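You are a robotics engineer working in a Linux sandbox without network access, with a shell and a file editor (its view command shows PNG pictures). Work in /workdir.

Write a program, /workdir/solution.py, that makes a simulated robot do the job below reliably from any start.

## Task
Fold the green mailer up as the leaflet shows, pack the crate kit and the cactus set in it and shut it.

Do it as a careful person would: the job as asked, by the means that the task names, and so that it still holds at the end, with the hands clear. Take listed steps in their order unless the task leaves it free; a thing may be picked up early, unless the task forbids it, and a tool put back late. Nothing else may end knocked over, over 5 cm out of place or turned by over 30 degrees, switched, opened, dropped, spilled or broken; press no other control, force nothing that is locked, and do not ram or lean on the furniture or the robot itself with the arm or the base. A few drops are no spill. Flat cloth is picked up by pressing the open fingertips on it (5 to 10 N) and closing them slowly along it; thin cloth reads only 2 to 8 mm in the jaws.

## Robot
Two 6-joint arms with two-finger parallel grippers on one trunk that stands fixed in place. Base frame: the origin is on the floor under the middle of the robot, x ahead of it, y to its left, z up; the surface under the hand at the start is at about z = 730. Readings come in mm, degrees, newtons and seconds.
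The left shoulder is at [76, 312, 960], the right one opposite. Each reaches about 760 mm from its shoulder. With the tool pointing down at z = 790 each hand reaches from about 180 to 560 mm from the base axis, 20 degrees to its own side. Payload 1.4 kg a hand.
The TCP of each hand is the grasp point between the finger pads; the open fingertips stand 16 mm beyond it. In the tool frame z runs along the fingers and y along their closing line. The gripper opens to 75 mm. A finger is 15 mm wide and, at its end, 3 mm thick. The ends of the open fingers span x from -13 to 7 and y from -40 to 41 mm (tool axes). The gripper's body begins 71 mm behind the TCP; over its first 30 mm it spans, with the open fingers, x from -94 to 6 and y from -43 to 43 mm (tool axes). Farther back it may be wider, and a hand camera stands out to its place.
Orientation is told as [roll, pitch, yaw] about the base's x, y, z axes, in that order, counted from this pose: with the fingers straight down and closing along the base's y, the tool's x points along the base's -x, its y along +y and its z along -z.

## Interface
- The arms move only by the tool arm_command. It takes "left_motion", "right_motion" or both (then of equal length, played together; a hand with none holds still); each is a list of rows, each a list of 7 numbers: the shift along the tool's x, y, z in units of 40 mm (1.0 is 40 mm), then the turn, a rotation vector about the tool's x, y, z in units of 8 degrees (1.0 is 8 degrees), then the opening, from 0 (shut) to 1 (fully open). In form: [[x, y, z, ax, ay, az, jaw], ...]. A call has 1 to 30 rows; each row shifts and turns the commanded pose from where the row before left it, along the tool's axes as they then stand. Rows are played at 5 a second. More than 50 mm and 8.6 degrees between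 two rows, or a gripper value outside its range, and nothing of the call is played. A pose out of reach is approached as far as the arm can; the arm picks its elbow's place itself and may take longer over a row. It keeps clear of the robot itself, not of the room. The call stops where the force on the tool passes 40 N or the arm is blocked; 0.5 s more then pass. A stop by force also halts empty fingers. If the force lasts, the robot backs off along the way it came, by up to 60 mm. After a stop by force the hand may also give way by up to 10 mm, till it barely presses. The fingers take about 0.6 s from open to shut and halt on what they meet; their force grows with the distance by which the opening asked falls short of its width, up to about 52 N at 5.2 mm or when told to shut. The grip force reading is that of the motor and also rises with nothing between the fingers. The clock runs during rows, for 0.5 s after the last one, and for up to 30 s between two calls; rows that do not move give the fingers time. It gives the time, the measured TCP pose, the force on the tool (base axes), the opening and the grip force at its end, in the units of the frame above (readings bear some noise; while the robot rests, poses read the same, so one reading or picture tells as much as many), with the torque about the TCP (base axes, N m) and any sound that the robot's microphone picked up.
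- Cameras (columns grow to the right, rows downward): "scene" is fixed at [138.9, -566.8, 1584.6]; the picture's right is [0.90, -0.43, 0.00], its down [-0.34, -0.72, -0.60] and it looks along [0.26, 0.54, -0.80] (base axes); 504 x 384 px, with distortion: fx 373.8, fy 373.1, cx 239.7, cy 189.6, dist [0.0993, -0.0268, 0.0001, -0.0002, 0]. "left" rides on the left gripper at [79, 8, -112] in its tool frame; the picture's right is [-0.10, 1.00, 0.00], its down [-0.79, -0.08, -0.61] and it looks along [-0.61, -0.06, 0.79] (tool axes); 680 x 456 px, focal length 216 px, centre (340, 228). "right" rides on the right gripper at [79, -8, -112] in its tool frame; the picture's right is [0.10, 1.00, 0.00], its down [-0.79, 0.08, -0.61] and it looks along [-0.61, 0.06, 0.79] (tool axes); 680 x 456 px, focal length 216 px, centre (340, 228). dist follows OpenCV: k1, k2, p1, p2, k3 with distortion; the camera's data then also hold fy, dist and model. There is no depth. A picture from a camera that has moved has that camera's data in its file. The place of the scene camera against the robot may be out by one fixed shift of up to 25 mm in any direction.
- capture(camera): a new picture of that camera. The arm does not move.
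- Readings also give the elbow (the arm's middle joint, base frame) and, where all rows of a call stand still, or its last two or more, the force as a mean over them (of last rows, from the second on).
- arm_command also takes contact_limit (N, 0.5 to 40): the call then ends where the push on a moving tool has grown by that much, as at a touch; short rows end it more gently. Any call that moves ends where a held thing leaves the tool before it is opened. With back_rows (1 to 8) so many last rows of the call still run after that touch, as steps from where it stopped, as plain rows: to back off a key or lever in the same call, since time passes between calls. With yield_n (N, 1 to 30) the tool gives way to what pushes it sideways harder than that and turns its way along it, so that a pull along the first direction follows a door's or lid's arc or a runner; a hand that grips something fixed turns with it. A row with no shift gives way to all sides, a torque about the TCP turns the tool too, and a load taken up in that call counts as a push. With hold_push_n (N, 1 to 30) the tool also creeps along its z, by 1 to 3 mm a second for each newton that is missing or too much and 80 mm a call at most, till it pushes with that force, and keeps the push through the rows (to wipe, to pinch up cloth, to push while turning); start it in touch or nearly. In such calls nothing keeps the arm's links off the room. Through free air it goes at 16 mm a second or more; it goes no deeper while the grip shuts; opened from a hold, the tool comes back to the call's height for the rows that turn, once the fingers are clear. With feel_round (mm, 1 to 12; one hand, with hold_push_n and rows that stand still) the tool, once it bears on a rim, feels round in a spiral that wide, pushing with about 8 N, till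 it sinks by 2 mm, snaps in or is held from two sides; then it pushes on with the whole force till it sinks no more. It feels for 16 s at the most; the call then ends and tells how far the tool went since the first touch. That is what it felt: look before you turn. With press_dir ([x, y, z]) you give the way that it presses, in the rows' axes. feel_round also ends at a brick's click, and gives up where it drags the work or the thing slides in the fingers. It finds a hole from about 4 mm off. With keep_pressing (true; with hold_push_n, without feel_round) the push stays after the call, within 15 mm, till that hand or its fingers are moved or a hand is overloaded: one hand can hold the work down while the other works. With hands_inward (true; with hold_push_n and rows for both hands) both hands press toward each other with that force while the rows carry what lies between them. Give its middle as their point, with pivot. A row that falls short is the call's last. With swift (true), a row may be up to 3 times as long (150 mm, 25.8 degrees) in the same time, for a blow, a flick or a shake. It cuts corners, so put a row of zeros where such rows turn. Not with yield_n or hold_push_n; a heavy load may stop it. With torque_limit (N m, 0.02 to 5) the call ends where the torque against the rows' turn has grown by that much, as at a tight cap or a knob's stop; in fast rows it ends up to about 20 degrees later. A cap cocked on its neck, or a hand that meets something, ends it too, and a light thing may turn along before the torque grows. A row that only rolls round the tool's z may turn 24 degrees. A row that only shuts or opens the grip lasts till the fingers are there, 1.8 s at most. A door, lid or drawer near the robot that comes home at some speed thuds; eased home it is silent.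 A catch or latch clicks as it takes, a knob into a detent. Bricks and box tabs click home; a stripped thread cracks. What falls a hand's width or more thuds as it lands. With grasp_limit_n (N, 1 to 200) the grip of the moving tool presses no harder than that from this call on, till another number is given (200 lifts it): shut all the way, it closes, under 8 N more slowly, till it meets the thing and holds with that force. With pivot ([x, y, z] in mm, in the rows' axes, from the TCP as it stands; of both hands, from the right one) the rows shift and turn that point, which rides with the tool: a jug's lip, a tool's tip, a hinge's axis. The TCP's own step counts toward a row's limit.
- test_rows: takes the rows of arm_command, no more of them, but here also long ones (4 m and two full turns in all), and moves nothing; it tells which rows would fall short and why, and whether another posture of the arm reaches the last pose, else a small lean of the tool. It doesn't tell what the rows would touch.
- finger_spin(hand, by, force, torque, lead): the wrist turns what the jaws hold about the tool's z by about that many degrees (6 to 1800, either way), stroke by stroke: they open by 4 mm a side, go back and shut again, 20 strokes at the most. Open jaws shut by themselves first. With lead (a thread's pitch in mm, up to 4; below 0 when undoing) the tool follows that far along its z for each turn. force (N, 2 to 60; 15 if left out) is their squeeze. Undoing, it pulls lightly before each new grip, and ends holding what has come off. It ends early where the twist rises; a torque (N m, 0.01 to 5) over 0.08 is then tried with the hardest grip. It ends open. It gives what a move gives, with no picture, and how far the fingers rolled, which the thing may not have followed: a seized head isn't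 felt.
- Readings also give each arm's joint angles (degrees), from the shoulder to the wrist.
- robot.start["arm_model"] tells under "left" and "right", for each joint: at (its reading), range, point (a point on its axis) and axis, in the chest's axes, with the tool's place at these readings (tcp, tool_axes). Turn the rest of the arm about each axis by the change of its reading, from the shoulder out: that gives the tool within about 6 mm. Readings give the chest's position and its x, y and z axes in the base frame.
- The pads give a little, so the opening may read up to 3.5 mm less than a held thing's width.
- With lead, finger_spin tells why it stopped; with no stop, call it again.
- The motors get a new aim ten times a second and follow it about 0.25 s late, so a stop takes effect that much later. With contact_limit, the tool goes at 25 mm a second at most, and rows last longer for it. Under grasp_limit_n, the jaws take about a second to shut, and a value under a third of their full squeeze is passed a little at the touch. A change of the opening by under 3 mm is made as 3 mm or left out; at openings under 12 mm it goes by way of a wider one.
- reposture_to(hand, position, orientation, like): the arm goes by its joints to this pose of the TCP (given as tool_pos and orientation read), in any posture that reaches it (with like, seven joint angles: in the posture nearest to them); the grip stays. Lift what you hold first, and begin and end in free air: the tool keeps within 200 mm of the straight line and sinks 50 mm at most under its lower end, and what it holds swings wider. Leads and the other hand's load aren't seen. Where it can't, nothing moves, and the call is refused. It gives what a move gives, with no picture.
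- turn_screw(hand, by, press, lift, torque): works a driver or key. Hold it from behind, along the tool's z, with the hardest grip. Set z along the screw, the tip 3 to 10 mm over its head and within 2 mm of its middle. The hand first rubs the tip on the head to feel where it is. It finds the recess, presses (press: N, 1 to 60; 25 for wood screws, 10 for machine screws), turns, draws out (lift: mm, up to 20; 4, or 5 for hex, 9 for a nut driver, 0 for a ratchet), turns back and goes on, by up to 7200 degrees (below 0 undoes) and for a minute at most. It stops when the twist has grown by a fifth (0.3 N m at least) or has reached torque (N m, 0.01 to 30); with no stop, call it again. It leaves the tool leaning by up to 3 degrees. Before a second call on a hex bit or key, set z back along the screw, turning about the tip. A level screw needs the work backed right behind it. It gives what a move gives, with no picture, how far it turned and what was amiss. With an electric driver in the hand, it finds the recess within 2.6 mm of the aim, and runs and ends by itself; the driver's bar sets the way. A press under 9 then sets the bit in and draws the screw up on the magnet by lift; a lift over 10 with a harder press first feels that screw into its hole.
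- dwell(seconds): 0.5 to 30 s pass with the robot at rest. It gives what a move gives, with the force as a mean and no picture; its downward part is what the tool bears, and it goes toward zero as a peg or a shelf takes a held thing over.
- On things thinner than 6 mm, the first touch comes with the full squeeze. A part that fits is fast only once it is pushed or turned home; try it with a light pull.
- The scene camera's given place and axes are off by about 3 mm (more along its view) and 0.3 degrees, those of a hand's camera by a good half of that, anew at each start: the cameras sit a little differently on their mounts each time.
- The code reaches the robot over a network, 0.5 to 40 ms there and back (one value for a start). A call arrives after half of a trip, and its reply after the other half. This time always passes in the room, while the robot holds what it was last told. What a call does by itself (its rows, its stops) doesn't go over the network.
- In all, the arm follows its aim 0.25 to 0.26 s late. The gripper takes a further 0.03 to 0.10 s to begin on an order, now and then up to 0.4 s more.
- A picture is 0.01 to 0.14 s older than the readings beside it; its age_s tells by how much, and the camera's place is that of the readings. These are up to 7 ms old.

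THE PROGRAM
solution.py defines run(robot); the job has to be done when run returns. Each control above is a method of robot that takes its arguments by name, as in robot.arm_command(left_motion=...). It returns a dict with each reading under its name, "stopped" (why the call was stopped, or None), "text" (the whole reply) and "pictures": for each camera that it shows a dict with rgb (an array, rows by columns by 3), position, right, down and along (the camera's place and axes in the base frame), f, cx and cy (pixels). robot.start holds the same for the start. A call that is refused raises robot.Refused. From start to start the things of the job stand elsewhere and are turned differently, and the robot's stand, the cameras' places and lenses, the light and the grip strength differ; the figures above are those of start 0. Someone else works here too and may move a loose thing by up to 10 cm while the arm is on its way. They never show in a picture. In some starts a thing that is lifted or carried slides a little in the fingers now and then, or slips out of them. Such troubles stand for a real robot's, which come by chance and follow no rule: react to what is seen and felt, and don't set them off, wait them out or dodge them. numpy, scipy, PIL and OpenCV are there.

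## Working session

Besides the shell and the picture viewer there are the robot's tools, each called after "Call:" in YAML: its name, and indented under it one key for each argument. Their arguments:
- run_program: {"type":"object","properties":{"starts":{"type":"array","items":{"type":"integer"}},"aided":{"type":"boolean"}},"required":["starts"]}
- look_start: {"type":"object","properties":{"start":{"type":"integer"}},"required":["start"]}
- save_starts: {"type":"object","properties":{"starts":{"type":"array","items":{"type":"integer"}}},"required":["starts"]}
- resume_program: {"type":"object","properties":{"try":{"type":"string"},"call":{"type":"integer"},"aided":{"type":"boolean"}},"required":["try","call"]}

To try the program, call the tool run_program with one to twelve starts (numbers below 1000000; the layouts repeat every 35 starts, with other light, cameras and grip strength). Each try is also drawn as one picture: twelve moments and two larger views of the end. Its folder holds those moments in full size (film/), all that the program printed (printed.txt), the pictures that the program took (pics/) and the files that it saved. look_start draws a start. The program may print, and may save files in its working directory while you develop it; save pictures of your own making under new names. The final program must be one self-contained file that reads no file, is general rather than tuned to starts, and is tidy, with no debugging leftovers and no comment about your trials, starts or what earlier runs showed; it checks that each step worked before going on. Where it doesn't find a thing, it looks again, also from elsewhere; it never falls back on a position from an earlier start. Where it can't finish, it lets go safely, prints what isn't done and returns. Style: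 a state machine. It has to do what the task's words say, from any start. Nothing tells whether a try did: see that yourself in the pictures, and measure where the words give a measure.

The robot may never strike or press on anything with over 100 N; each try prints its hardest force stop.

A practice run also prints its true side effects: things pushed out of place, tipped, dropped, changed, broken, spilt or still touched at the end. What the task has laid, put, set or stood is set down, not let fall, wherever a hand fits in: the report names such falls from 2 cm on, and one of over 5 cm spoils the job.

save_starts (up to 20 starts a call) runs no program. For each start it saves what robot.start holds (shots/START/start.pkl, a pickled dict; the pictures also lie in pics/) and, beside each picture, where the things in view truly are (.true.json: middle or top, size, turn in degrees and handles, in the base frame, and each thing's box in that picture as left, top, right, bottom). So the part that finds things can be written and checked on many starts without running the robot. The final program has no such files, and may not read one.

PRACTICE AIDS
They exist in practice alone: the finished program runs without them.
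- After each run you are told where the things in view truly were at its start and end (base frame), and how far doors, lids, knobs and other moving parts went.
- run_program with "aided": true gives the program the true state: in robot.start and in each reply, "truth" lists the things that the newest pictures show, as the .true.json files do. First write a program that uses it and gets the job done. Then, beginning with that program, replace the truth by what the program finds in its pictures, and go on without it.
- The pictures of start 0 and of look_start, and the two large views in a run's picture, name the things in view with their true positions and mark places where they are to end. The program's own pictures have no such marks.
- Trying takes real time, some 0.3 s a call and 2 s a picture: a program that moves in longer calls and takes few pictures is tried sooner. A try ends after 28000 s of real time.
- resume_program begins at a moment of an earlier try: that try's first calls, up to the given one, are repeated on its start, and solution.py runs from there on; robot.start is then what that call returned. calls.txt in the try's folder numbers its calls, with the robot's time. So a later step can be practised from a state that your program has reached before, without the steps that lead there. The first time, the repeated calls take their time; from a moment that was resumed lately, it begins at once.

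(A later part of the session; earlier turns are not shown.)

```bash
cd /workdir && cat src/b_view.py src/c_model.py src/c_pack.py src/d_cal.py
```

```text
# ---------------------------------------------------------------- pictures
class View:
    """A picture with its camera; a hand's camera is placed by the arm's calibration."""

    def __init__(self, name, picture, arms, mend=None):
        self.name = name
        self.rgb = np.asarray(picture["rgb"])
        self.f = vec(picture["f"], picture.get("fy", picture["f"]))
        self.centre = vec(picture["cx"], picture["cy"])
        self.dist = np.asarray(picture.get("dist", np.zeros(5)), float)
        u, _, vt = np.linalg.svd(np.column_stack([picture[k] for k in ("right", "down", "along")]))
        self.R, self.p = u @ vt, np.array(picture["position"], float)
        self.arm = arm = arms.get(name)
        if arm is not None:
            tcp, tool = arm.read_pose
            self.mount = tool.T @ self.R, tool.T @ (self.p - tcp)
            self.q, self.way = arm.q.copy(), arm.way.copy()
            self.torque = arm.weight_torque(self.q)
            self.R, self.p = self.placed(arm.cal)
        elif mend is not None:
            self.R, self.p = mend[0] @ self.R, self.p + mend[1]
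        self.nudge = np.zeros(6)
        self.free = self.unhidden(arms)
        f = self.rgb.astype(np.float32)
        self.green = cv2.GaussianBlur((f[..., 1] - f[..., 0]) / (f.sum(-1) + 20), (0, 0), 0.7)
        self.mix = f[..., 1] - 0.85 * f[..., 0]
        self.shade = cv2.GaussianBlur(np.log(f.sum(-1) + 30), (0, 0), 0.7)

    def placed(self, cal):
        tcp, tool = self.arm.fk(self.q + self.arm.slack(self.q, self.way, cal, self.torque))
        return tool @ rotv(np.radians(cal[9:12])) @ self.mount[0], tcp + tool @ (self.mount[1] + cal[6:9])

    def mend(self, nudge):
        """Shifts (mm) and turns (degrees) the camera by `nudge` from where it was placed."""
        step, self.nudge = nudge - self.nudge, nudge
        self.R, self.p = rotv(np.radians(step[3:])) @ self.R, self.p + step[:3]

    def unhidden(self, arms):
        """1 where the robot itself does not hide the scene."""
        mask = np.ones(self.rgb.shape[:2], np.uint8)
        for arm in arms.values():
            for hull in arm.hulls(whole=arm is not self.arm):
                hull = hull[(hull - self.p) @ self.R[:, 2] > 8]
                if len(hull) > 2:
                    uv = np.clip(self.project(hull), -3000, 3000).astype(np.int32)
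                    cv2.fillConvexPoly(mask, cv2.convexHull(uv), 0)
        return cv2.erode(mask, np.ones((7, 7), np.uint8), borderValue=0).astype(np.float32)

    def project(self, points, R=None, p=None):
        c = (points - (self.p if p is None else p)) @ (self.R if R is None else R)
        xy = c[..., :2] / np.maximum(c[..., 2:], 1.0)
        if self.dist.any():
            r2 = np.minimum((xy * xy).sum(-1, keepdims=True), 2.0)
            xy = xy * (1 + self.dist[0] * r2 + self.dist[1] * r2 * r2)
        return xy * self.f + self.centre

    def rays(self, uv):
        seen = xy = (uv - self.centre) / self.f
        for _ in range(4 * self.dist.any()):
            r2 = np.minimum((xy * xy).sum(-1, keepdims=True), 2.0)
            xy = seen / (1 + self.dist[0] * r2 + self.dist[1] * r2 * r2)
        return np.concatenate([xy, np.ones_like(xy[..., :1])], -1) @ self.R.T

    def on_plane(self, uv, z):
        rays = self.rays(uv)
        return self.p + rays * ((z - self.p[2]) / np.minimum(rays[..., 2:], -1e-3))

    def edges(self, uv, normal, reach):
        """Pixels along each normal to where the green ends, and whether it does."""
        s = np.arange(-reach - 3, reach + 3.01, 0.5)
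        line = uv[:, None] + s[None, :, None] * normal[:, None]
        g = sample(self.green, line)
        before, after = g[:, :-12], np.minimum.reduce([g[:, k:len(s) - 12 + k] for k in (8, 10, 12)])
        valid = (before > GREEN) & (after < 0.45 * before) & (sample(self.free, line)[:, 6:-6] > 0.99)
        score = valid * (g[:, 4:-8] - g[:, 8:-4]) * (1 - 0.4 * np.abs(s[6:-6]) / reach)
        k, rows = score.argmax(1), np.arange(len(uv))[:, None]
        window = sample(self.mix, line)[rows, k[:, None] + np.arange(13)]
        window[:, 6:] = np.minimum.accumulate(window[:, 6:], axis=1)
        share = (window - window[:, -1:]) / np.maximum(window[:, :1] - window[:, -1:], 1e-3)
        return s[k] + 0.5 * (np.clip(share, 0, 1).sum(1) - 0.5), score.max(1) > 0.02

    def contrast(self, uv, normal):
        """From 0 to 1: how plainly card stands out against card at these pixels, by its shade or its cut edge."""
        line = uv[:, None] + np.arange(-3, 3.1)[None, :, None] * normal[:, None]
        shade, green = sample(self.shade, line), sample(self.green, line)
        step = np.abs(shade[:, 3:] - shade[:, :-3])[:, 1:-1].max(1)
        dip = np.minimum(green[:, 0], green[:, -1]) - green[:, 2:-1].min(1)
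        return np.clip(np.maximum(step / 0.08, dip / 0.025) - 0.3, 0, 1)


GREEN = 0.05  # the least green index of the card


def sample(image, uv):
    flat = np.clip(uv, -9, 9999).astype(np.float32).reshape(-1, 2)
    rows = np.pad(flat, ((0, -len(flat) % 1000 or 1000), (0, 0))).reshape(-1, 1000, 2)
    return cv2.remap(image, rows, None, cv2.INTER_LINEAR).ravel()[:len(flat)].reshape(uv.shape[:-1])


# ---------------------------------------------------------------- the mailer
# Box axes: u along the long side, v toward the lid, w up; the origin lies under the middle of the base.
CARD = 3.0
HALF_U, HALF_V = 83.2, 48.6  # the base's creases
EAR_U, WING_U = 80.0, 72.0
TOP_U, INNER_U, END_U = 141.3, 148.1, 204.5
FRONT_V, LID_V, TUCK_V, TIP_V = 106.0, 106.7, 200.3, 252.4
SIGN = {"left": -1, "right": 1}
SURE, LIKELY = 0.68, 0.5  # shares of the outline that fit a picture
OTHER = {"left": "right", "right": "left"}


def mirrored(half, flip):
    return half + [(u * flip[0], v * flip[1]) for u, v in half[::-1]]


def cut_pattern():
    """Each panel's parent, the way it lies from its crease, the crease's distance, and its outline."""
    tuck = [(67.5, TUCK_V), (67.5, 232.4), (64.8, 242.4), (57.5, 249.7), (47.5, TIP_V)]
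    ear = [(EAR_U, 51.5), (120.5, 51.5), (124.8, 55.5), (124.8, 88), (99.5, 103), (EAR_U, 104)]
    wing = [(WING_U, 108.7), (82, 111), (92, 116.4), (100, 122.7), (109.5, 133), (121.2, 149), (121.2, 176.7),
            (WING_U, 194)]
    panels = {
        "base": (None, (0, 0), 0, mirrored([(HALF_U, -HALF_V), (HALF_U, HALF_V)], (-1, 1))),
        "front": ("base", (0, -1), HALF_V, mirrored([(EAR_U, -HALF_V), (EAR_U, -FRONT_V)], (-1, 1))),
        "back": ("base", (0, 1), HALF_V, mirrored([(EAR_U, HALF_V), (EAR_U, LID_V)], (-1, 1))),
        "lid": ("back", (0, 1), LID_V, mirrored([(WING_U, LID_V), (WING_U, TUCK_V)], (-1, 1))),
        "tuck": ("lid", (0, 1), TUCK_V, mirrored(tuck, (-1, 1))),
    }
    for side, s in SIGN.items():
        for name, parent, crease, outline in (
                ("front ear", "front", EAR_U, [(u, -v) for u, v in ear]),
                ("back ear", "back", EAR_U, ear),
                ("wing", "lid", WING_U, wing),
                ("outer", "base", HALF_U, mirrored([(HALF_U, 49.8), (TOP_U, 49.8)], (1, -1))),
                ("top", side + " outer", TOP_U, mirrored([(TOP_U, 45.9), (INNER_U, 45.5)], (1, -1))),
                ("inner", side + " top", INNER_U, mirrored([(INNER_U, 45.5), (END_U, 42.6)], (1, -1)))):
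            panels[side + " " + name] = (parent, (s, 0), crease, [(s * u, v) for u, v in outline])
    return panels


class Panel:
    """One flat piece of the blank, in the axes of the unfolded blank."""

    def __init__(self, name, parent, way, crease, outline):
        self.name, self.parent = name, parent
        self.way = vec(*way, 0)
        self.hinge, self.axis = self.way * crease + EZ * CARD / 2, np.cross(self.way, EZ)
        self.corners = np.array(outline, float)
        self.sides = np.roll(self.corners, -1, 0) - self.corners
        self.normals = np.array([unit([d[1], -d[0]]) for d in self.sides])
        self.normals *= np.sign(self.normals[0] @ (self.corners[0] - self.corners.mean(0)))
        self.offsets = (self.normals * self.corners).sum(1)

    def holds(self, uv):
        return (uv @ self.normals.T < self.offsets).all(-1)

    def rim(self, panels):
        """Points along the outline, their outward normals, and whether the card is cut there."""
        rows = []
        for a, d, n in zip(self.corners, self.sides, self.normals):
            count = max(1, int(np.linalg.norm(d) / 4))
            rows += [[*(a + d * (k + 0.5) / count), 0, *n, 0] for k in range(count)]
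        points, normals = np.array(rows)[:, :3], np.array(rows)[:, 3:]
        cut = ~np.any([p.holds((points + 0.8 * normals)[:, :2]) for p in panels], axis=0)
        plain = ~cut | (np.abs(points[:, :2]).min(1) > 12)  # all but the thumb notch and the tabs
        return points[plain], normals[plain], cut[plain]


PANELS = {name: Panel(name, *data) for name, data in cut_pattern().items()}
RIMS = {name: panel.rim(PANELS.values()) for name, panel in PANELS.items()}


def lineage(name):
    return [name] + lineage(PANELS[name].parent) if PANELS[name].parent else []


class Mailer:
    """Where the mailer lies and how far each crease is folded."""

    def __init__(self, place, angles=None):
        self.place = np.array(place, float)
        self.angle = dict(angles or {name: 0.0 for name in PANELS})

    @property
    def R(self):
        return turn(EZ, self.place[2])

    def at(self, *uvw):
        return vec(*self.place[:2], TABLE_Z) + self.R @ vec(*uvw)

    def toward(self, *uvw):
        return self.R @ vec(*uvw)

    def local(self, point):
        return (point - self.at(0, 0, 0)) @ self.R

    def covers(self, point, margin):
        """Whether a panel that still lies flat comes within `margin` of a point."""
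        ring = [self.local(point + margin * vec(cos(t), sin(t), 0))[:2] for t in range(0, 360, 20)]
        return any(panel.holds(np.array(ring)).any() for name, panel in PANELS.items()
                   if all(self.angle[k] < 45 for k in lineage(name)))

    def frames(self):
        out = {"base": (self.R, self.at(0, 0, 0))}
        for name, panel in PANELS.items():
            if panel.parent:
                R, p = out[panel.parent]
                fold = turn(panel.axis, self.angle[name])
                out[name] = R @ fold, p + R @ (panel.hinge - fold @ panel.hinge)
        return out

    def depth(self, frames, origin, rays, levels):
        """How far along each ray the first panel is met."""
        nearest = np.full(len(rays), np.inf)
        for name, (R, p) in frames.items():
            o, d = (origin - p) @ R, rays @ R
            for w in levels:
                t = (w - o[2]) / (d[:, 2] + 1e-12)
                met = (t > 0) & (t < nearest) & PANELS[name].holds(o[:2] + t[:, None] * d[:, :2])
                nearest[met] = t[met]
        return nearest

    def outline(self, view, names=PANELS):
        """The rim points that this picture shows: panel, point, pixel, normal, and whether green should end there."""
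        frames, parts = self.frames(), []
        for name in names:
            (R, p), (points, normals, cut) = frames[name], RIMS[name]
            face = CARD if (view.p - p) @ R[:, 2] > CARD / 2 else 0.0
            near, far = ((points + EZ * w) @ R.T + p for w in (face, CARD - face))
            facing = np.abs((view.p - near) @ R[:, 2]) > 0.12 * np.linalg.norm(view.p - near, axis=1)
            parts.append((np.full(len(cut), list(PANELS).index(name)), near, far, normals @ R.T,
                          np.cross(normals, EZ) @ R.T, cut, facing))
        owner, near, far, out, along, cut, facing = (np.concatenate(x) for x in zip(*parts))
        uv = view.project(near)
        n = (view.project(near + along) - uv)[:, ::-1] * (1, -1)
        n /= np.linalg.norm(n, axis=1)[:, None] + 1e-9
        n *= np.sign(((view.project(near + out) - uv) * n).sum(1))[:, None]
        band = ((view.project(far) - uv) * n).sum(1)
        thick = ~cut & (band > 0)  # a fold's back is green as well
        near[thick], uv[thick] = far[thick], view.project(far[thick])
        z = (near - view.p) @ view.R[:, 2]
        ok = facing & (z > 20) & (sample(view.free, uv) > 0.99)
        owner, near, uv, n, band, cut, z = (x[ok] for x in (owner, near, uv, n, band, cut, z))
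        ok = self.depth(frames, view.p, view.rays(uv), [CARD / 2]) > z - 4
        inside, close, beyond = (np.isfinite(self.depth(frames, view.p, view.rays(uv + k * n), [0.0, CARD]))
                                 for k in (-3.5, 2.0, 4.5))
        ends = (cut & (band > 1.6)) | ~(close | beyond)
        ok &= inside & (ends | cut)
        return owner[ok], near[ok], uv[ok], n[ok], ends[ok]

    def matches(self, view, reach, names=PANELS):
        """Rim points with their panel, the pixels from there to the green's edge, and the way to it."""
        *rim, ends = self.outline(view, names)
        owner, points, uv, n = (x[ends] for x in rim)
        off, found = view.edges(uv, n, reach)
        return owner, points, np.where(found, off, np.inf), n

    def fit(self, views, loose=(), shift=10.0, names=PANELS, reaches=(12, 8, 5, 3, 2)):
        """Moves the place, the `loose` creases and, slightly, the cameras until the outline lies on the
        pictures' edges; gives the share of the outline that fits."""
        loose, own = list(loose), 3 + len(loose)
        spread = np.r_[shift, shift, shift / 3, [12.0] * len(loose), np.tile([1.2] * 3 + [0.5] * 3, len(views))]
        first = np.r_[self.place, [self.angle[k] for k in loose], np.zeros(6 * len(views))]
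        moves = np.array([[k in lineage(name) for k in loose] for name in PANELS], bool)
        x = np.r_[first[:own], np.ravel([view.nudge for view in views])]
        for reach in reaches:
            frames, rows, errors = self.frames(), [], []
            for number, view in enumerate(views):
                owner, points, off, n = self.matches(view, reach, names)
                pulls = [EX, EY, np.cross(EZ, points - self.at(0, 0, 0)) * np.radians(1)]
                for i, k in enumerate(loose):
                    (R, p), panel = frames[k], PANELS[k]
                    pulls.append(np.cross(R @ panel.axis, points - R @ panel.hinge - p)
                                 * np.radians(1) * moves[owner, i, None])
                pulls += [-EX, -EY, -EZ] + [np.cross(a, view.p - points) * np.radians(1) for a in (EX, EY, EZ)]
                uv, jac = view.project(points), np.zeros((len(n), len(x)))
                jac[:, np.r_[:own, own + 6 * number + np.arange(6)]] = np.column_stack(
                    [((view.project(points + d) - uv) * n).sum(1) for d in pulls])
                rows.append(jac)
                errors.append(off)
            off = np.concatenate(errors)
            jac, err, step = np.vstack(rows)[np.isfinite(off)], off[np.isfinite(off)], np.zeros(len(x))
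            for _ in range(6):
                weight = 0.2 / (1 + ((err - jac @ step) / max(0.7, reach / 4)) ** 2)
                normal = jac.T @ (jac * weight[:, None]) + np.diag(spread ** -2.0)
                step = np.linalg.solve(normal, jac.T @ (err * weight) + (first - x) / spread ** 2)
            x = x + step
            self.place = x[:3].copy()
            self.angle.update(zip(loose, x[3:]))
            for view, nudge in zip(views, x[own:].reshape(-1, 6)):
                view.mend(nudge)
        return (np.abs(err - jac @ step) < 1.5).sum() / max(len(off), 40)

    def support(self, view, names):
        """How many rim points of these panels lie on an edge in the picture, less those that do not."""
        _, _, uv, n, ends = self.outline(view, names)
        off, found = view.edges(uv[ends], n[ends], 4)
        return (1.75 * found * np.exp(-off ** 2 / 8) - 0.75).sum() + (1.5 * view.contrast(uv[~ends], n[~ends]) - 0.6).sum()

    def scan(self, views, name, low, high):
        """Tries one crease's angles; keeps the best and gives how many rim points speak for it."""
        names = [k for k in PANELS if name in lineage(k)]
        angles, scores = np.arange(low, high + 0.1, 2.0 if len(names) > 2 else 3.0), []
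        for angle in angles:
            self.angle[name] = angle
            scores.append(sum(self.support(view, names) for view in views))
        self.angle[name] = angles[np.argmax(scores)]
        return max(scores)

    def track(self, views, ranges, shift):
        """Finds the place and the creases that lie somewhere in their ranges; gives the share that fits."""
        steady = [k for k in PANELS if not set(lineage(k)) & set(ranges)]
        for names in (steady, PANELS):
            self.fit(views, (), shift, names)
            for name, span in ranges.items():
                self.scan(views, name, *span)
        return self.fit(views, ranges, shift, reaches=(4, 3, 2))

    def cover(self, views, places):
        """For each place: how well the mailer's shape covers green and leaves the rest free."""
        own = Mailer((0, 0, 0), self.angle).frames()
        grid = np.mgrid[-208:209:13, -104:254:13].reshape(2, -1).T + 0.1
        body = np.vstack([np.pad(grid[PANELS[name].holds(grid)], ((0, 0), (0, 1))) @ R.T + p + R[:, 2] * CARD / 2
                          for name, (R, p) in own.items()])
        c, s = np.cos(np.radians(places[:, 2:])), np.sin(np.radians(places[:, 2:]))
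        points = np.stack([places[:, :1] + c * body[:, 0] - s * body[:, 1],
                           places[:, 1:2] + s * body[:, 0] + c * body[:, 1], 0 * c + body[:, 2]], -1)
        return sum(sample(np.clip((view.green - GREEN) * 40, -1, 1) * view.free, view.project(points)).mean(1)
                   for view in views)

    def search(self, views, span, spin):
        """Looks for the mailer within `span` mm and `spin` degrees of its last place."""
        step = max(span / 12, 4.0)
        while step > 2:
            ks, turns = np.arange(-span, span + 1, step), np.arange(-spin, spin + 0.1, step / 2)
            places = self.place + np.stack(np.meshgrid(ks, ks, turns), -1).reshape(-1, 3)
            scores = np.concatenate([self.cover(views, part) for part in np.array_split(places, len(places) // 2000 + 1)])
            self.place = places[scores.argmax()]
            span, spin, step = step * 1.5, step * 0.75, step / 2.5
        return scores.max()

    def locate(self, views, ranges, shift, enough):
        """Tracks the mailer, searching ever wider while the outline does not fit; gives the share that fits."""
        guesses = [{name: angle} for name in list(ranges)[:1] for angle in np.linspace(*ranges[name], 6)] or [{}]
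        best = (-1.0, None)
        for span, guess in [(0, {})] + [(span, guess) for span in (40, 110) for guess in guesses]:
            trial = Mailer(self.place, {**self.angle, **guess})
            for view in views:
                view.mend(np.zeros(6))
            if span:
                trial.search(views, span, span / 4)
            share = trial.track(views, ranges, 10 if span else shift)
            if share > best[0] + 0.02:
                best = share, trial
            if share > enough:
                break
        if best[0] > LIKELY:
            self.place, self.angle = best[1].place, best[1].angle
        return best[0]


# ---------------------------------------------------------------- the two things to pack
TALL = 17.0
WHITE, WOOD, TAN, GREY = (205, 200, 190), (100, 72, 52), (175, 150, 95), (150, 145, 138)
ORANGE, PINK = (160, 78, 34), (170, 52, 105)


def tones(rgb):
    """Lightness and two colour balances, which shade and exposure only shift."""
    r, g, b = np.moveaxis(np.log(np.asarray(rgb, np.float32) + 12), -1, 0)
    return np.stack([g, 1.5 * (r - g), 2.0 * (b - g)], -1)


class Pack:
    """A flat carton, known by its label: patches (half width, from, to, colour) on white."""

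    def __init__(self, name, side, length, width, patches):
        self.name, self.side, self.half, self.patches = name, side, vec(length, width) / 2, patches
        self.place, self.level = None, TABLE_Z

    def at(self, x=0.0, y=0.0, z=0.0):
        return vec(*self.place[:2], self.level + z) + turn(EZ, self.place[2]) @ vec(x, y, 0)

    def label(self, xy, slant, level):
        """The tones seen at points of the top's plane along rays of this slant, and which points count."""
        top, *sides = ((np.abs(xy + k * TALL * slant) < self.half).all(-1) for k in (0, 0.3, 0.6, 0.95))
        side = np.any(sides, axis=0)
        rgb = np.where(top[..., None], WHITE, np.where(side[..., None], 0.6 * vec(*self.patches[0][3]), WOOD))
        for half, low, high, colour in self.patches:
            rgb[(np.abs(xy[..., 0]) < half) & (xy[..., 1] > low) & (xy[..., 1] < high)] = colour
        near = (np.abs(xy) < self.half + 7).all(-1)
        return tones(rgb), near if level == TABLE_Z else near & (top | side)

    def likeness(self, view, image, place, level):
        """How well the label, laid at this place, agrees with a picture's tones."""
        xy = np.mgrid[-49:49.1:1.5, -33:33.1:1.5].reshape(2, -1).T
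        middle, R = vec(*place[:2], level + TALL), turn(EZ, place[2])
        ray = (middle - view.p) @ R
        drawn, near = self.label(xy, ray[:2] / -ray[2], level)
        uv = view.project(middle + np.pad(xy[near], ((0, 0), (0, 1))) @ R.T)
        weight = sample(view.free, uv)[:, None] + 1e-6
        a, b = (x - (x * weight).sum(0) / weight.sum() for x in (drawn[near], np.stack([sample(c, uv) for c in image], -1)))
        return (a * b * weight).sum() / np.sqrt((a * a * weight).sum() * (b * b * weight).sum() + 1e-9) * min(1.0, weight.mean() / 0.6)

    def pallor(self, view, lightness, place):
        """The share of the label's surroundings that is as light as the label; on the table there is none."""
        xy = np.mgrid[-70:70.1:3, -54:54.1:3].reshape(2, -1).T
        beyond = (np.abs(xy) - self.half).max(1)
        seen = sample(lightness, view.project(vec(*place[:2], TABLE_Z + TALL) + np.pad(xy, ((0, 0), (0, 1))) @ turn(EZ, place[2]).T))
        return (seen[(beyond > 6) & (beyond < 22)] > np.percentile(seen[beyond < -2], 85) - 0.3).mean()

    def candidates(self, view, image, centre, span, level):
        """The places within `span` of the centre that look most like the label."""
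        ks = np.arange(-span - 57, span + 58, 3.0)
        grid = np.stack(np.meshgrid(centre[0] + ks, centre[1] + ks, [level + TALL], indexing="ij"), -1)[:, :, 0]
        uv = view.project(grid)
        flat = np.stack([cv2.GaussianBlur(sample(c, uv), (0, 0), 0.7) for c in image], -1)
        best, yaws = np.zeros(flat.shape[:2]), np.zeros(flat.shape[:2])
        for yaw in range(0, 360, 10):
            drawn, near = self.label(np.moveaxis(np.mgrid[-57:58:3, -57:58:3], 0, -1) @ turn(EZ, yaw)[:2, :2], np.zeros(2), level)
            near = near.astype(np.float32)
            drawn = (drawn - drawn[near > 0].mean(0)) * near[..., None]
            spread = cv2.filter2D((flat ** 2).sum(-1), -1, near) - (cv2.filter2D(flat, -1, near) ** 2).sum(-1) / near.sum()
            score = sum(cv2.filter2D(flat[..., c], -1, drawn[..., c]) for c in range(3))
            score /= np.sqrt((drawn ** 2).sum() * (np.maximum(spread, 0) + 0.03 * near.sum()))
            yaws[score > best] = yaw
            best = np.maximum(best, score)
        best *= (sample(view.free, uv) > 0.5) * np.pad(np.ones((len(ks) - 38,) * 2), 19)
        peaks = np.argwhere((best == cv2.dilate(best, np.ones((11, 11)))) & (best > 0.3))
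        return [vec(*grid[i, j, :2], yaws[i, j]) for i, j in sorted(peaks, key=lambda p: -best[tuple(p)])[:4]]

    def lay_at(self, place):
        """Whether it was last seen about at this place."""
        return self.place is not None and np.hypot(*(place - self.place)[:2]) < 20 and abs(wrap(place[2] - self.place[2])) < 15

    def find(self, view, centre, span, level=TABLE_Z):
        """Looks for the label near a place; keeps and tells whether it is found."""
        image = [cv2.GaussianBlur(np.ascontiguousarray(c), (0, 0), 0.6) for c in np.moveaxis(tones(view.rgb), -1, 0)]

        def refine(first):
            return minimize(lambda place: -self.likeness(view, image, place, level), first, method="Nelder-Mead",
                            options={"initial_simplex": first + 4 * np.eye(4, 3, -1), "xatol": 0.2, "fatol": 0.002})

        fits = [refine(first) for first in self.candidates(view, image, centre, span, level)]
        # a coloured side face can pass for the label's strip, so each fit is also tried half a turn round
        fits += [refine(fit.x + turn(EZ, fit.x[2]) @ vec(0, -9, 180)) for fit in fits if -fit.fun > 0.5]
        scores = [-fit.fun - 0.5 * (level == TABLE_Z and self.pallor(view, image[0], fit.x)) + 0.13 * self.lay_at(fit.x) for fit in fits]
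        self.scores = sorted(scores)[::-1]
        if not fits or max(scores) < (0.7 if level == TABLE_Z else 0.62):
            return False
        self.place, self.level = fits[np.argmax(scores)].x, level
        return True


PACK_ROLL = 20.0  # the hand's lean as it holds a pack
NEAREST_Y, ELBOW_ROOM = 160.0, 230.0  # a pack is picked up at least so far to the side of the robot, and of the mailer


def packs():
    return (Pack("crate kit", "left", 84, 52, [(42, 15.6, 26, ORANGE), (17, -4, 14, TAN), (20, -15, -7, (180, 135, 105)), (20, -23, -17, GREY)]),
            Pack("cactus set", "right", 56, 46, [(28, 13.8, 23, PINK), (18, -5, 9, (165, 160, 130)), (20, -14, -6, (185, 125, 145)),
                                        (19, -20, -15, GREY)]))


# ---------------------------------------------------------------- calibration on the flat blank
def lock_on(view, box, shift=50.0, tilt=10.0):
    """Moves the view's camera until the outline fits; gives the matched points in the box's axes."""
    first_R, first_p = view.R, view.p
    x, spread = np.zeros(6), np.repeat([shift, np.radians(tilt)], 3)
    for reach in (20, 12, 6, 3, 2):
        _, points, off, n = box.matches(view, reach)
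        found = np.isfinite(off)
        points, n = points[found], n[found]
        target = view.project(points) + off[found, None] * n
        if len(points) < 30:
            return None

        def misfit(y):
            err = ((view.project(points, rotv(y[3:]) @ first_R, first_p + y[:3]) - target) * n).sum(1)
            return np.r_[err, y / spread]

        fit = least_squares(misfit, x, loss="cauchy", f_scale=max(0.5, reach / 5), x_scale=spread, max_nfev=12)
        x = fit.x
        view.R, view.p = rotv(x[3:]) @ first_R, first_p + x[:3]
    good = np.abs(fit.fun[:-6]) < 1.0
    if good.sum() < max(40, 0.5 * len(off)):
        return None
    return box.local(points[good]), target[good], n[good]


def calibrate(arms, shots, touches, place, seen):
    """Fits both arms and the blank's place to the hands' pictures, their touches and where the scene camera has seen
    the blank, if it has; drops pictures that disagree and gives the place."""
    part = {"left": slice(0, 24), "right": slice(24, 48)}

    def misfit(x):
        out = [(x[:48] - np.tile(CAL_MEAN, 2)) / np.tile(CAL_SPREAD, 2),
               np.zeros(3) if seen is None else (x[48:] - seen) / (12, 12, 0.5)]
        box = Mailer(x[48:])
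        for side, q, way, height in touches:
            tcp, tool = arms[side].fk(q + arms[side].slack(q, way, x[part[side]]))
            out.append([(tcp[2] + TIP * tool[2, 2] - height) / 0.4])
        for view, (points, target, n) in shots:
            uv = view.project(points @ box.R.T + box.at(0, 0, 0), *view.placed(x[part[view.name]]))
            out.append(((uv - target) * n).sum(1) * 4 / np.sqrt(len(n)))
        return np.concatenate(out)

    while shots:
        fit = least_squares(misfit, np.r_[arms["left"].cal, arms["right"].cal, place],
                            x_scale=np.r_[np.tile(CAL_SPREAD, 2), np.ones(3)], max_nfev=8)
        ends = np.cumsum([51 + len(touches)] + [len(n) for _, (_, _, n) in shots])
        pixels = [np.linalg.norm(errors) / 4 for errors in np.split(fit.fun, ends)[1:-1]]
        note("calibrated", np.round(pixels, 1).tolist(), fit.x[48:])
        if max(pixels) < 1.5:
            for side in HANDS:
                arms[side].cal = fit.x[part[side]]
            return fit.x[48:]
        del shots[int(np.argmax(pixels))]
    return place
```

```bash
cd /workdir && ls runs | tail -30; for s in 240 212 216 232 241 219; do f=$(ls -d runs/*_start$s | grep -E '/(08[7-9]|09)' | head -1); echo "== $f"; awk '/CK s18/{p=1} p' $f/log.txt | cut -c1-170 | grep -v '^   #' | head -40; done
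```

```text
084_start244
085_start212
085_start221
085_start229
085_start232
085_start242
085_start247
085_start277
086_start212
086_start221
086_start229
086_start232
086_start242
087_start212
087_start229
087_start242
088_start212
088_start216
088_start219
088_start221
088_start223
088_start224
088_start229
088_start232
088_start240
088_start241
088_start242
088_start244
089_start202
089_start219
== runs/088_start240
CK s18 shut the lid call 539 t 1131 05:09 cpu 80
541 seen r 0.80 [404.2   3.6 -89.8] lid~8 tuck~51 Rt~84 Ri~96 ::  |406,0,-90
543 bent r:(3,-9,114) e(3,-1,-5) F(-1,3,3) g34 :: lid=17 tuck=131 |405,0,-90
544 36 r:(2,-20,101) e(2,-1,-4) F(-1,3,4) g34 :: lid=29 |405,0,-90
MISHAP forced ['shut_lid', 'stop']
CK r553 RETRY forced call 553 t 1160 05:10 cpu 80
556 seen lrs 0.87 [388.9  -0.4 -90.9] lid~19 tuck~70 Rt~84 Ri~96 :: lid=13 tuck=76 |391,-3,-92
558 seen r 0.78 [388.5  -0.2 -91.4] lid~19 tuck~71 Rt~84 Ri~96 ::  |391,-3,-92
562 bent r:(4,-16,115) e(4,-5,-3) F(1,-1,3) g38 :: lid=24 tuck=120 |391,-3,-92
563 36 r:(3,-20,103) e(2,-3,-1) F(-1,2,4) g38 :: lid=32 tuck=126 |391,-3,-92
564 46 r:(2,-28,90) e(2,-2,-1) F(-2,2,3) g38 :: lid=43 |391,-3,-92
565 56 r:(2,-31,76) e(2,-2,-2) F(-0,1,2) g38 :: lid=53 |392,-3,-92
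566 66 r:(1,-32,63) e(1,-0,-1) F(-0,1,3) g38 :: lid=63 |394,-1,-92
567 opened r:(5,-0,79) e(4,4,-4) F(-0,2,2) g66 :: lid=67 tuck=105 |390,-2,-92
571 home r:(4,-12,59) e(4,-3,-4) F(-0,2,6) g66 :: lid=92 tuck=88 |384,-1,-92
578 seen lrs 0.74 [385.9   0.7 -91.7] lid~87 tuck~80 Rt~84 Ri~96 Rw~90 ::  |386,0,-92
CK end END call 578 t 1221 05:12 cpu 85
== runs/087_start212
== runs/088_start216
CK s18 shut the lid call 585 t 1199 05:11 cpu 74
587 seen r 0.84 [408.    2.2 -90.4] lid~4 tuck~53 Rt~84 Ri~96 ::  |411,-4,-91
589 bent r:(2,-13,110) e(2,-3,-7) F(-2,2,2) g36 :: lid=19 tuck=132 |409,-4,-92 tilt 1
591 36 r:(4,-25,97) e(4,-5,-7) F(-1,1,1) g36 :: lid=32 |407,-5,-91
MISHAP forced ['shut_lid', 'stop']
CK r600 RETRY forced call 600 t 1228 05:12 cpu 75
603 seen lrs 0.91 [391.3  -1.8 -90.4] lid~20 tuck~72 Rt~84 Ri~96 :: lid=14 tuck=77 |394,-7,-91
605 seen r 0.81 [390.3  -1.7 -90.6] lid~20 tuck~72 Rt~84 Ri~96 ::  |394,-7,-91
610 bent r:(2,-16,115) e(3,-5,-2) F(-0,-1,4) g36 :: lid=26 tuck=120 |394,-7,-91
611 36 r:(2,-22,103) e(1,-4,-0) F(-2,1,4) g39 :: lid=32 tuck=124 |394,-7,-91
612 46 r:(2,-30,88) e(2,-3,-3) F(-1,2,2) g39 :: lid=44 |394,-7,-91
613 56 r:(2,-33,74) e(2,-3,-3) F(-1,1,3) g39 :: lid=54 |394,-7,-91
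614 66 r:(0,-34,62) e(1,-2,-2) F(-0,-0,4) g39 :: lid=64 |395,-6,-91
615 opened r:(4,4,79) e(4,9,-4) F(-1,4,3) g66 :: lid=66 tuck=105 |395,-6,-91
620 home r:(4,-9,60) e(4,0,-3) F(2,2,9) g66 :: lid=92 tuck=88 |387,-6,-93
627 seen lrs 0.77 [387.6  -1.5 -91.1] lid~87 tuck~80 Rt~84 Ri~96 ::  |390,-6,-92
CK end END call 627 t 1291 05:13 cpu 79
== runs/088_start232
CK s18 shut the lid call 518 t 1083 05:07 cpu 74
521 clamp l:(79,-21,45) e(-1,-1,-2) F(1,-1,0) g9 :: lid=-1 tuck=68 Li=90 |434,-3,-93
529 seen lrs 0.85 [409.    3.  -89.6] Lt~84 Li~96 Rt~84 ::  |404,-11,-92
531 seen r 0.84 [405.    1.9 -89.8] lid~3 tuck~61 Lt~84 Li~96 Rt~84 :: tuck=63 |404,-11,-92
533 bent r:(3,-12,112) e(3,-2,-6) F(-1,2,3) g34 :: lid=18 tuck=134 |400,-12,-92
535 36 r:(3,-25,97) e(3,-5,-7) F(-1,1,1) g34 :: lid=32 tuck=132 |400,-12,-92
536 46 r:(2,-24,93) e(2,2,2) F(2,-0,5) g34 :: tuck=134 |401,-12,-92
538 56 r:(-1,-25,82) e(-1,5,5) F(2,-1,5) g37 :: lid=38 tuck=136 |402,-12,-92
540 66 r:(-3,-26,70) e(-3,6,8) F(2,1,4) g39 :: lid=45 |402,-11,-92
541 opened r:(-2,7,91) e(-3,12,7) F(0,3,7) g64 :: lid=33 tuck=100 |389,-9,-93
MISHAP a move was cut short: stopped in row 4 (right hand): the arm was blocked (hand on something outside); the commanded pose is now the measured one ['shut_lid']
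CK r555 RETRY a move was cut short: stopped in row 4 (right hand): the arm was blocked (hand on something outside); the commanded pose is now the measured one call 555 t 
558 seen lrs 0.91 [388.9   5.8 -92.2] lid~27 tuck~76 Lt~84 Li~96 Rt~84 :: lid=22 tuck=80 |389,-9,-94
560 seen r 0.84 [389.    4.3 -92.4] lid~26 tuck~76 Lt~84 Li~96 Rt~84 ::  |389,-9,-94
562 bent r:(3,-25,104) e(4,-7,-6) F(1,-2,3) g40 :: lid=35 tuck=121 |388,-8,-94
564 36 r:(4,-27,97) e(4,-7,-7) F(-1,1,2) g40 :: lid=41 |389,-8,-94
565 46 r:(3,-29,89) e(3,-2,-1) F(-2,3,2) g40 :: lid=43 tuck=124 |389,-8,-94
566 56 r:(0,-29,79) e(0,2,3) F(-1,3,1) g40 :: lid=47 tuck=127 |391,-6,-94
568 66 r:(-2,-30,65) e(-2,3,3) F(1,-1,4) g40 :: lid=56 |393,-4,-94
569 opened r:(2,-1,81) e(2,4,-2) F(-1,3,2) g66 :: lid=63 tuck=84 |388,-6,-95
573 home r:(2,-7,64) e(2,2,1) F(3,-2,11) g66 :: F=91 lid=85 tuck=60 |387,-6,-95
580 seen lrs 0.84 [390.1   7.6 -92.4] lid~56 tuck~65 Lt~84 Li~96 Rt~84 :: lid=52 tuck=69 Lt=89 |389,-5,-95
CK r580 RETRY the card does not stay folded call 580 t 1206 05:10 cpu 80
582 seen r 0.74 [387.9   6.8 -92.8] lid~56 tuck~65 Lt~84 Li~96 Rt~84 ::  |389,-5,-95
584 bent r:(8,-44,57) e(8,-11,-13) F(1,-1,4) g41 :: lid=75 tuck=86 Rt=79 |401,-5,-94
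586 36 r:(11,-43,54) e(10,-10,-16) F(1,-2,2) g39 :: lid=78 tuck=80 |402,-6,-94
588 46 r:(3,-35,63) e(3,-3,-7) F(-0,-0,-1) g39 :: lid=72 |412,-3,-95
589 56 r:(-0,-32,70) e(-0,0,1) F(-0,-1,1) g39 :: lid=66 |416,-2,-96
591 66 r:(-5,-28,71) e(-5,4,9) F(-0,0,2) g39 :: lid=65 |424,0,-97
592 opened r:(7,-3,76) e(7,2,-7) F(-2,1,-1) g66 :: lid=78 |418,-5,-97
597 home r:(0,-6,65) e(0,3,2) F(2,-1,10) g66 :: lid=85 tuck=55 |417,0,-98
604 seen lrs 0.90 [414.7  13.8 -97.4] lid~56 tuck~60 Lt~84 Li~96 Rt~84 Ri~96 :: lid=52 tuck=64 |413,0,-100
CK r604 RETRY the card does not stay folded call 604 t 1268 05:12 cpu 83
606 seen r 0.73 [412.9  13.5 -97.8] lid~57 tuck~59 Lt~84 Li~96 Rt~84 Ri~96 ::  |413,0,-100
608 bent r:(8,-41,57) e(7,-10,-12) F(-1,2,2) g37 :: lid=76 tuck=86 |427,-1,-97
610 36 r:(9,-40,55) e(9,-9,-14) F(1,-1,2) g38 :: tuck=83 |428,-1,-97
612 46 r:(4,-35,61) e(4,-3,-8) F(1,-1,1) g38 :: lid=73 |435,0,-97
613 56 r:(1,-33,67) e(1,-1,-2) F(-1,-0,-1) g38 :: lid=69 |438,0,-98
615 66 r:(-5,-27,72) e(-5,5,9) F(-0,-1,1) g38 :: lid=65 tuck=82 |447,3,-100
616 opened r:(6,-3,76) e(6,2,-8) F(-1,2,1) g66 :: lid=78 tuck=79 |443,-2,-99
== runs/088_start241
CK s18 shut the lid call 555 t 1146 05:08 cpu 75
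557 seen r 0.82 [408.    2.4 -88.5] lid~4 tuck~56 ::  |407,5,-88
559 bent r:(2,-13,112) e(2,-4,-6) F(-0,2,3) g36 :: lid=17 tuck=133 |403,3,-88
561 36 r:(3,-25,97) e(3,-6,-7) F(-1,1,1) g36 :: lid=32 tuck=131 |403,3,-88
562 46 r:(1,-24,94) e(2,1,1) F(2,1,3) g36 :: tuck=134 |404,3,-88
564 56 r:(-2,-22,85) e(-1,7,7) F(1,-1,4) g36 :: lid=38 tuck=137 |406,4,-88
568 66 r:(-5,-26,71) e(-5,5,8) F(1,0,4) g40 :: lid=36 tuck=134 |393,6,-88
569 opened r:(3,-1,84) e(4,3,1) F(0,1,6) g66 :: lid=21 tuck=93 |372,4,-89
574 home r:(2,9,76) e(1,18,10) F(4,1,21) g66 :: lid=45 tuck=91 |374,4,-89 tilt 16
581 seen lrs 0.87 [363.2  -0.  -89.5] lid~25 tuck~74 :: Rt=82 |364,4,-89
CK r581 RETRY the card does not stay folded call 581 t 1217 05:11 cpu 80
583 seen r 0.84 [364.9   1.9 -89.8] lid~25 tuck~74 :: lid=22 tuck=77 |364,4,-89
587 bent r:(4,-26,105) e(5,-10,-7) F(1,-3,3) g39 :: lid=40 tuck=116 |365,1,-88
589 36 r:(4,-28,98) e(4,-9,-6) F(1,-1,1) g39 :: lid=45 tuck=118 |365,1,-88
590 46 r:(3,-27,89) e(3,-2,-2) F(0,0,2) g39 :: lid=48 tuck=122 |369,1,-88
591 56 r:(0,-27,80) e(0,3,3) F(-1,1,1) g39 :: lid=51 tuck=124 |371,3,-88
592 66 r:(-2,-29,66) e(-1,2,2) F(-0,0,3) g39 :: lid=61 |372,4,-88
593 opened r:(1,3,83) e(1,7,-0) F(-2,3,1) g66 :: lid=65 tuck=106 |369,3,-88
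597 home r:(3,-8,61) e(3,0,-3) F(2,0,7) g66 :: lid=92 tuck=88 |362,0,-89
604 seen lrs 0.75 [365.4  -3.1 -89.1] lid~87 tuck~81 ::  |365,0,-88
CK end END call 604 t 1281 05:12 cpu 82
== runs/088_start219
CK s18 shut the lid call 858 t 1519 05:19 cpu 157
860 seen r 0.82 [406.    0.8 -88.1] lid~1 tuck~59 Rt~84 Ri~96 ::  |419,2,-88
865 bent r:(5,-14,111) e(4,-4,-7) F(-1,2,3) g35 :: lid=19 tuck=134 |414,0,-88
867 36 r:(5,-26,97) e(5,-5,-6) F(-1,1,2) g35 :: lid=32 |414,0,-88
868 46 r:(2,-24,92) e(3,2,1) F(2,-1,4) g35 :: tuck=137 |414,0,-88
870 56 r:(-4,-23,84) e(-3,8,8) F(2,1,4) g37 :: lid=36 tuck=138 |415,3,-88
872 66 r:(-5,-24,71) e(-5,7,9) F(2,-1,8) g38 :: lid=43 tuck=136 |414,3,-88
873 opened r:(-2,2,88) e(-2,8,6) F(-0,3,5) g66 :: lid=35 tuck=102 |400,2,-89
MISHAP a move was cut short: stopped in row 4 (right hand): the arm was blocked; the commanded pose is now the measured one ['shut_lid']
CK r887 RETRY a move was cut short: stopped in row 4 (right hand): the arm was blocked; the commanded pose is now the measured one call 887 t 1564 05:21 cpu 157
890 seen lrs 0.88 [394.2   1.  -92.5] lid~26 tuck~77 Rt~84 Ri~96 :: lid=22 tuck=81 |407,5,-92
892 seen r 0.85 [393.1   4.1 -92.4] lid~25 tuck~79 Rt~84 Ri~96 ::  |407,5,-92
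894 bent r:(5,-24,106) e(6,-7,-5) F(2,-3,3) g40 :: lid=37 tuck=119 |407,5,-92
896 36 r:(5,-27,97) e(5,-7,-7) F(-1,1,2) g40 :: lid=43 tuck=122 |408,5,-92
897 46 r:(4,-29,89) e(4,-1,-2) F(-1,1,1) g40 :: lid=45 tuck=126 |408,5,-92
898 56 r:(-0,-29,78) e(0,2,2) F(0,2,0) g40 :: lid=50 |410,9,-92
899 66 r:(-2,-31,66) e(-1,1,4) F(0,0,4) g40 :: lid=60 |410,10,-92
900 opened r:(-0,-0,81) e(-1,5,-1) F(-2,2,2) g66 :: lid=67 tuck=105 |406,9,-92
904 home r:(1,-10,60) e(1,-0,-2) F(1,0,9) g66 :: lid=92 tuck=88 |402,7,-92
911 seen lrs 0.78 [392.5   4.2 -92.5] lid~87 tuck~81 Rt~84 Ri~96 ::  |404,7,-92
CK end END call 911 t 1624 05:22 cpu 162
```

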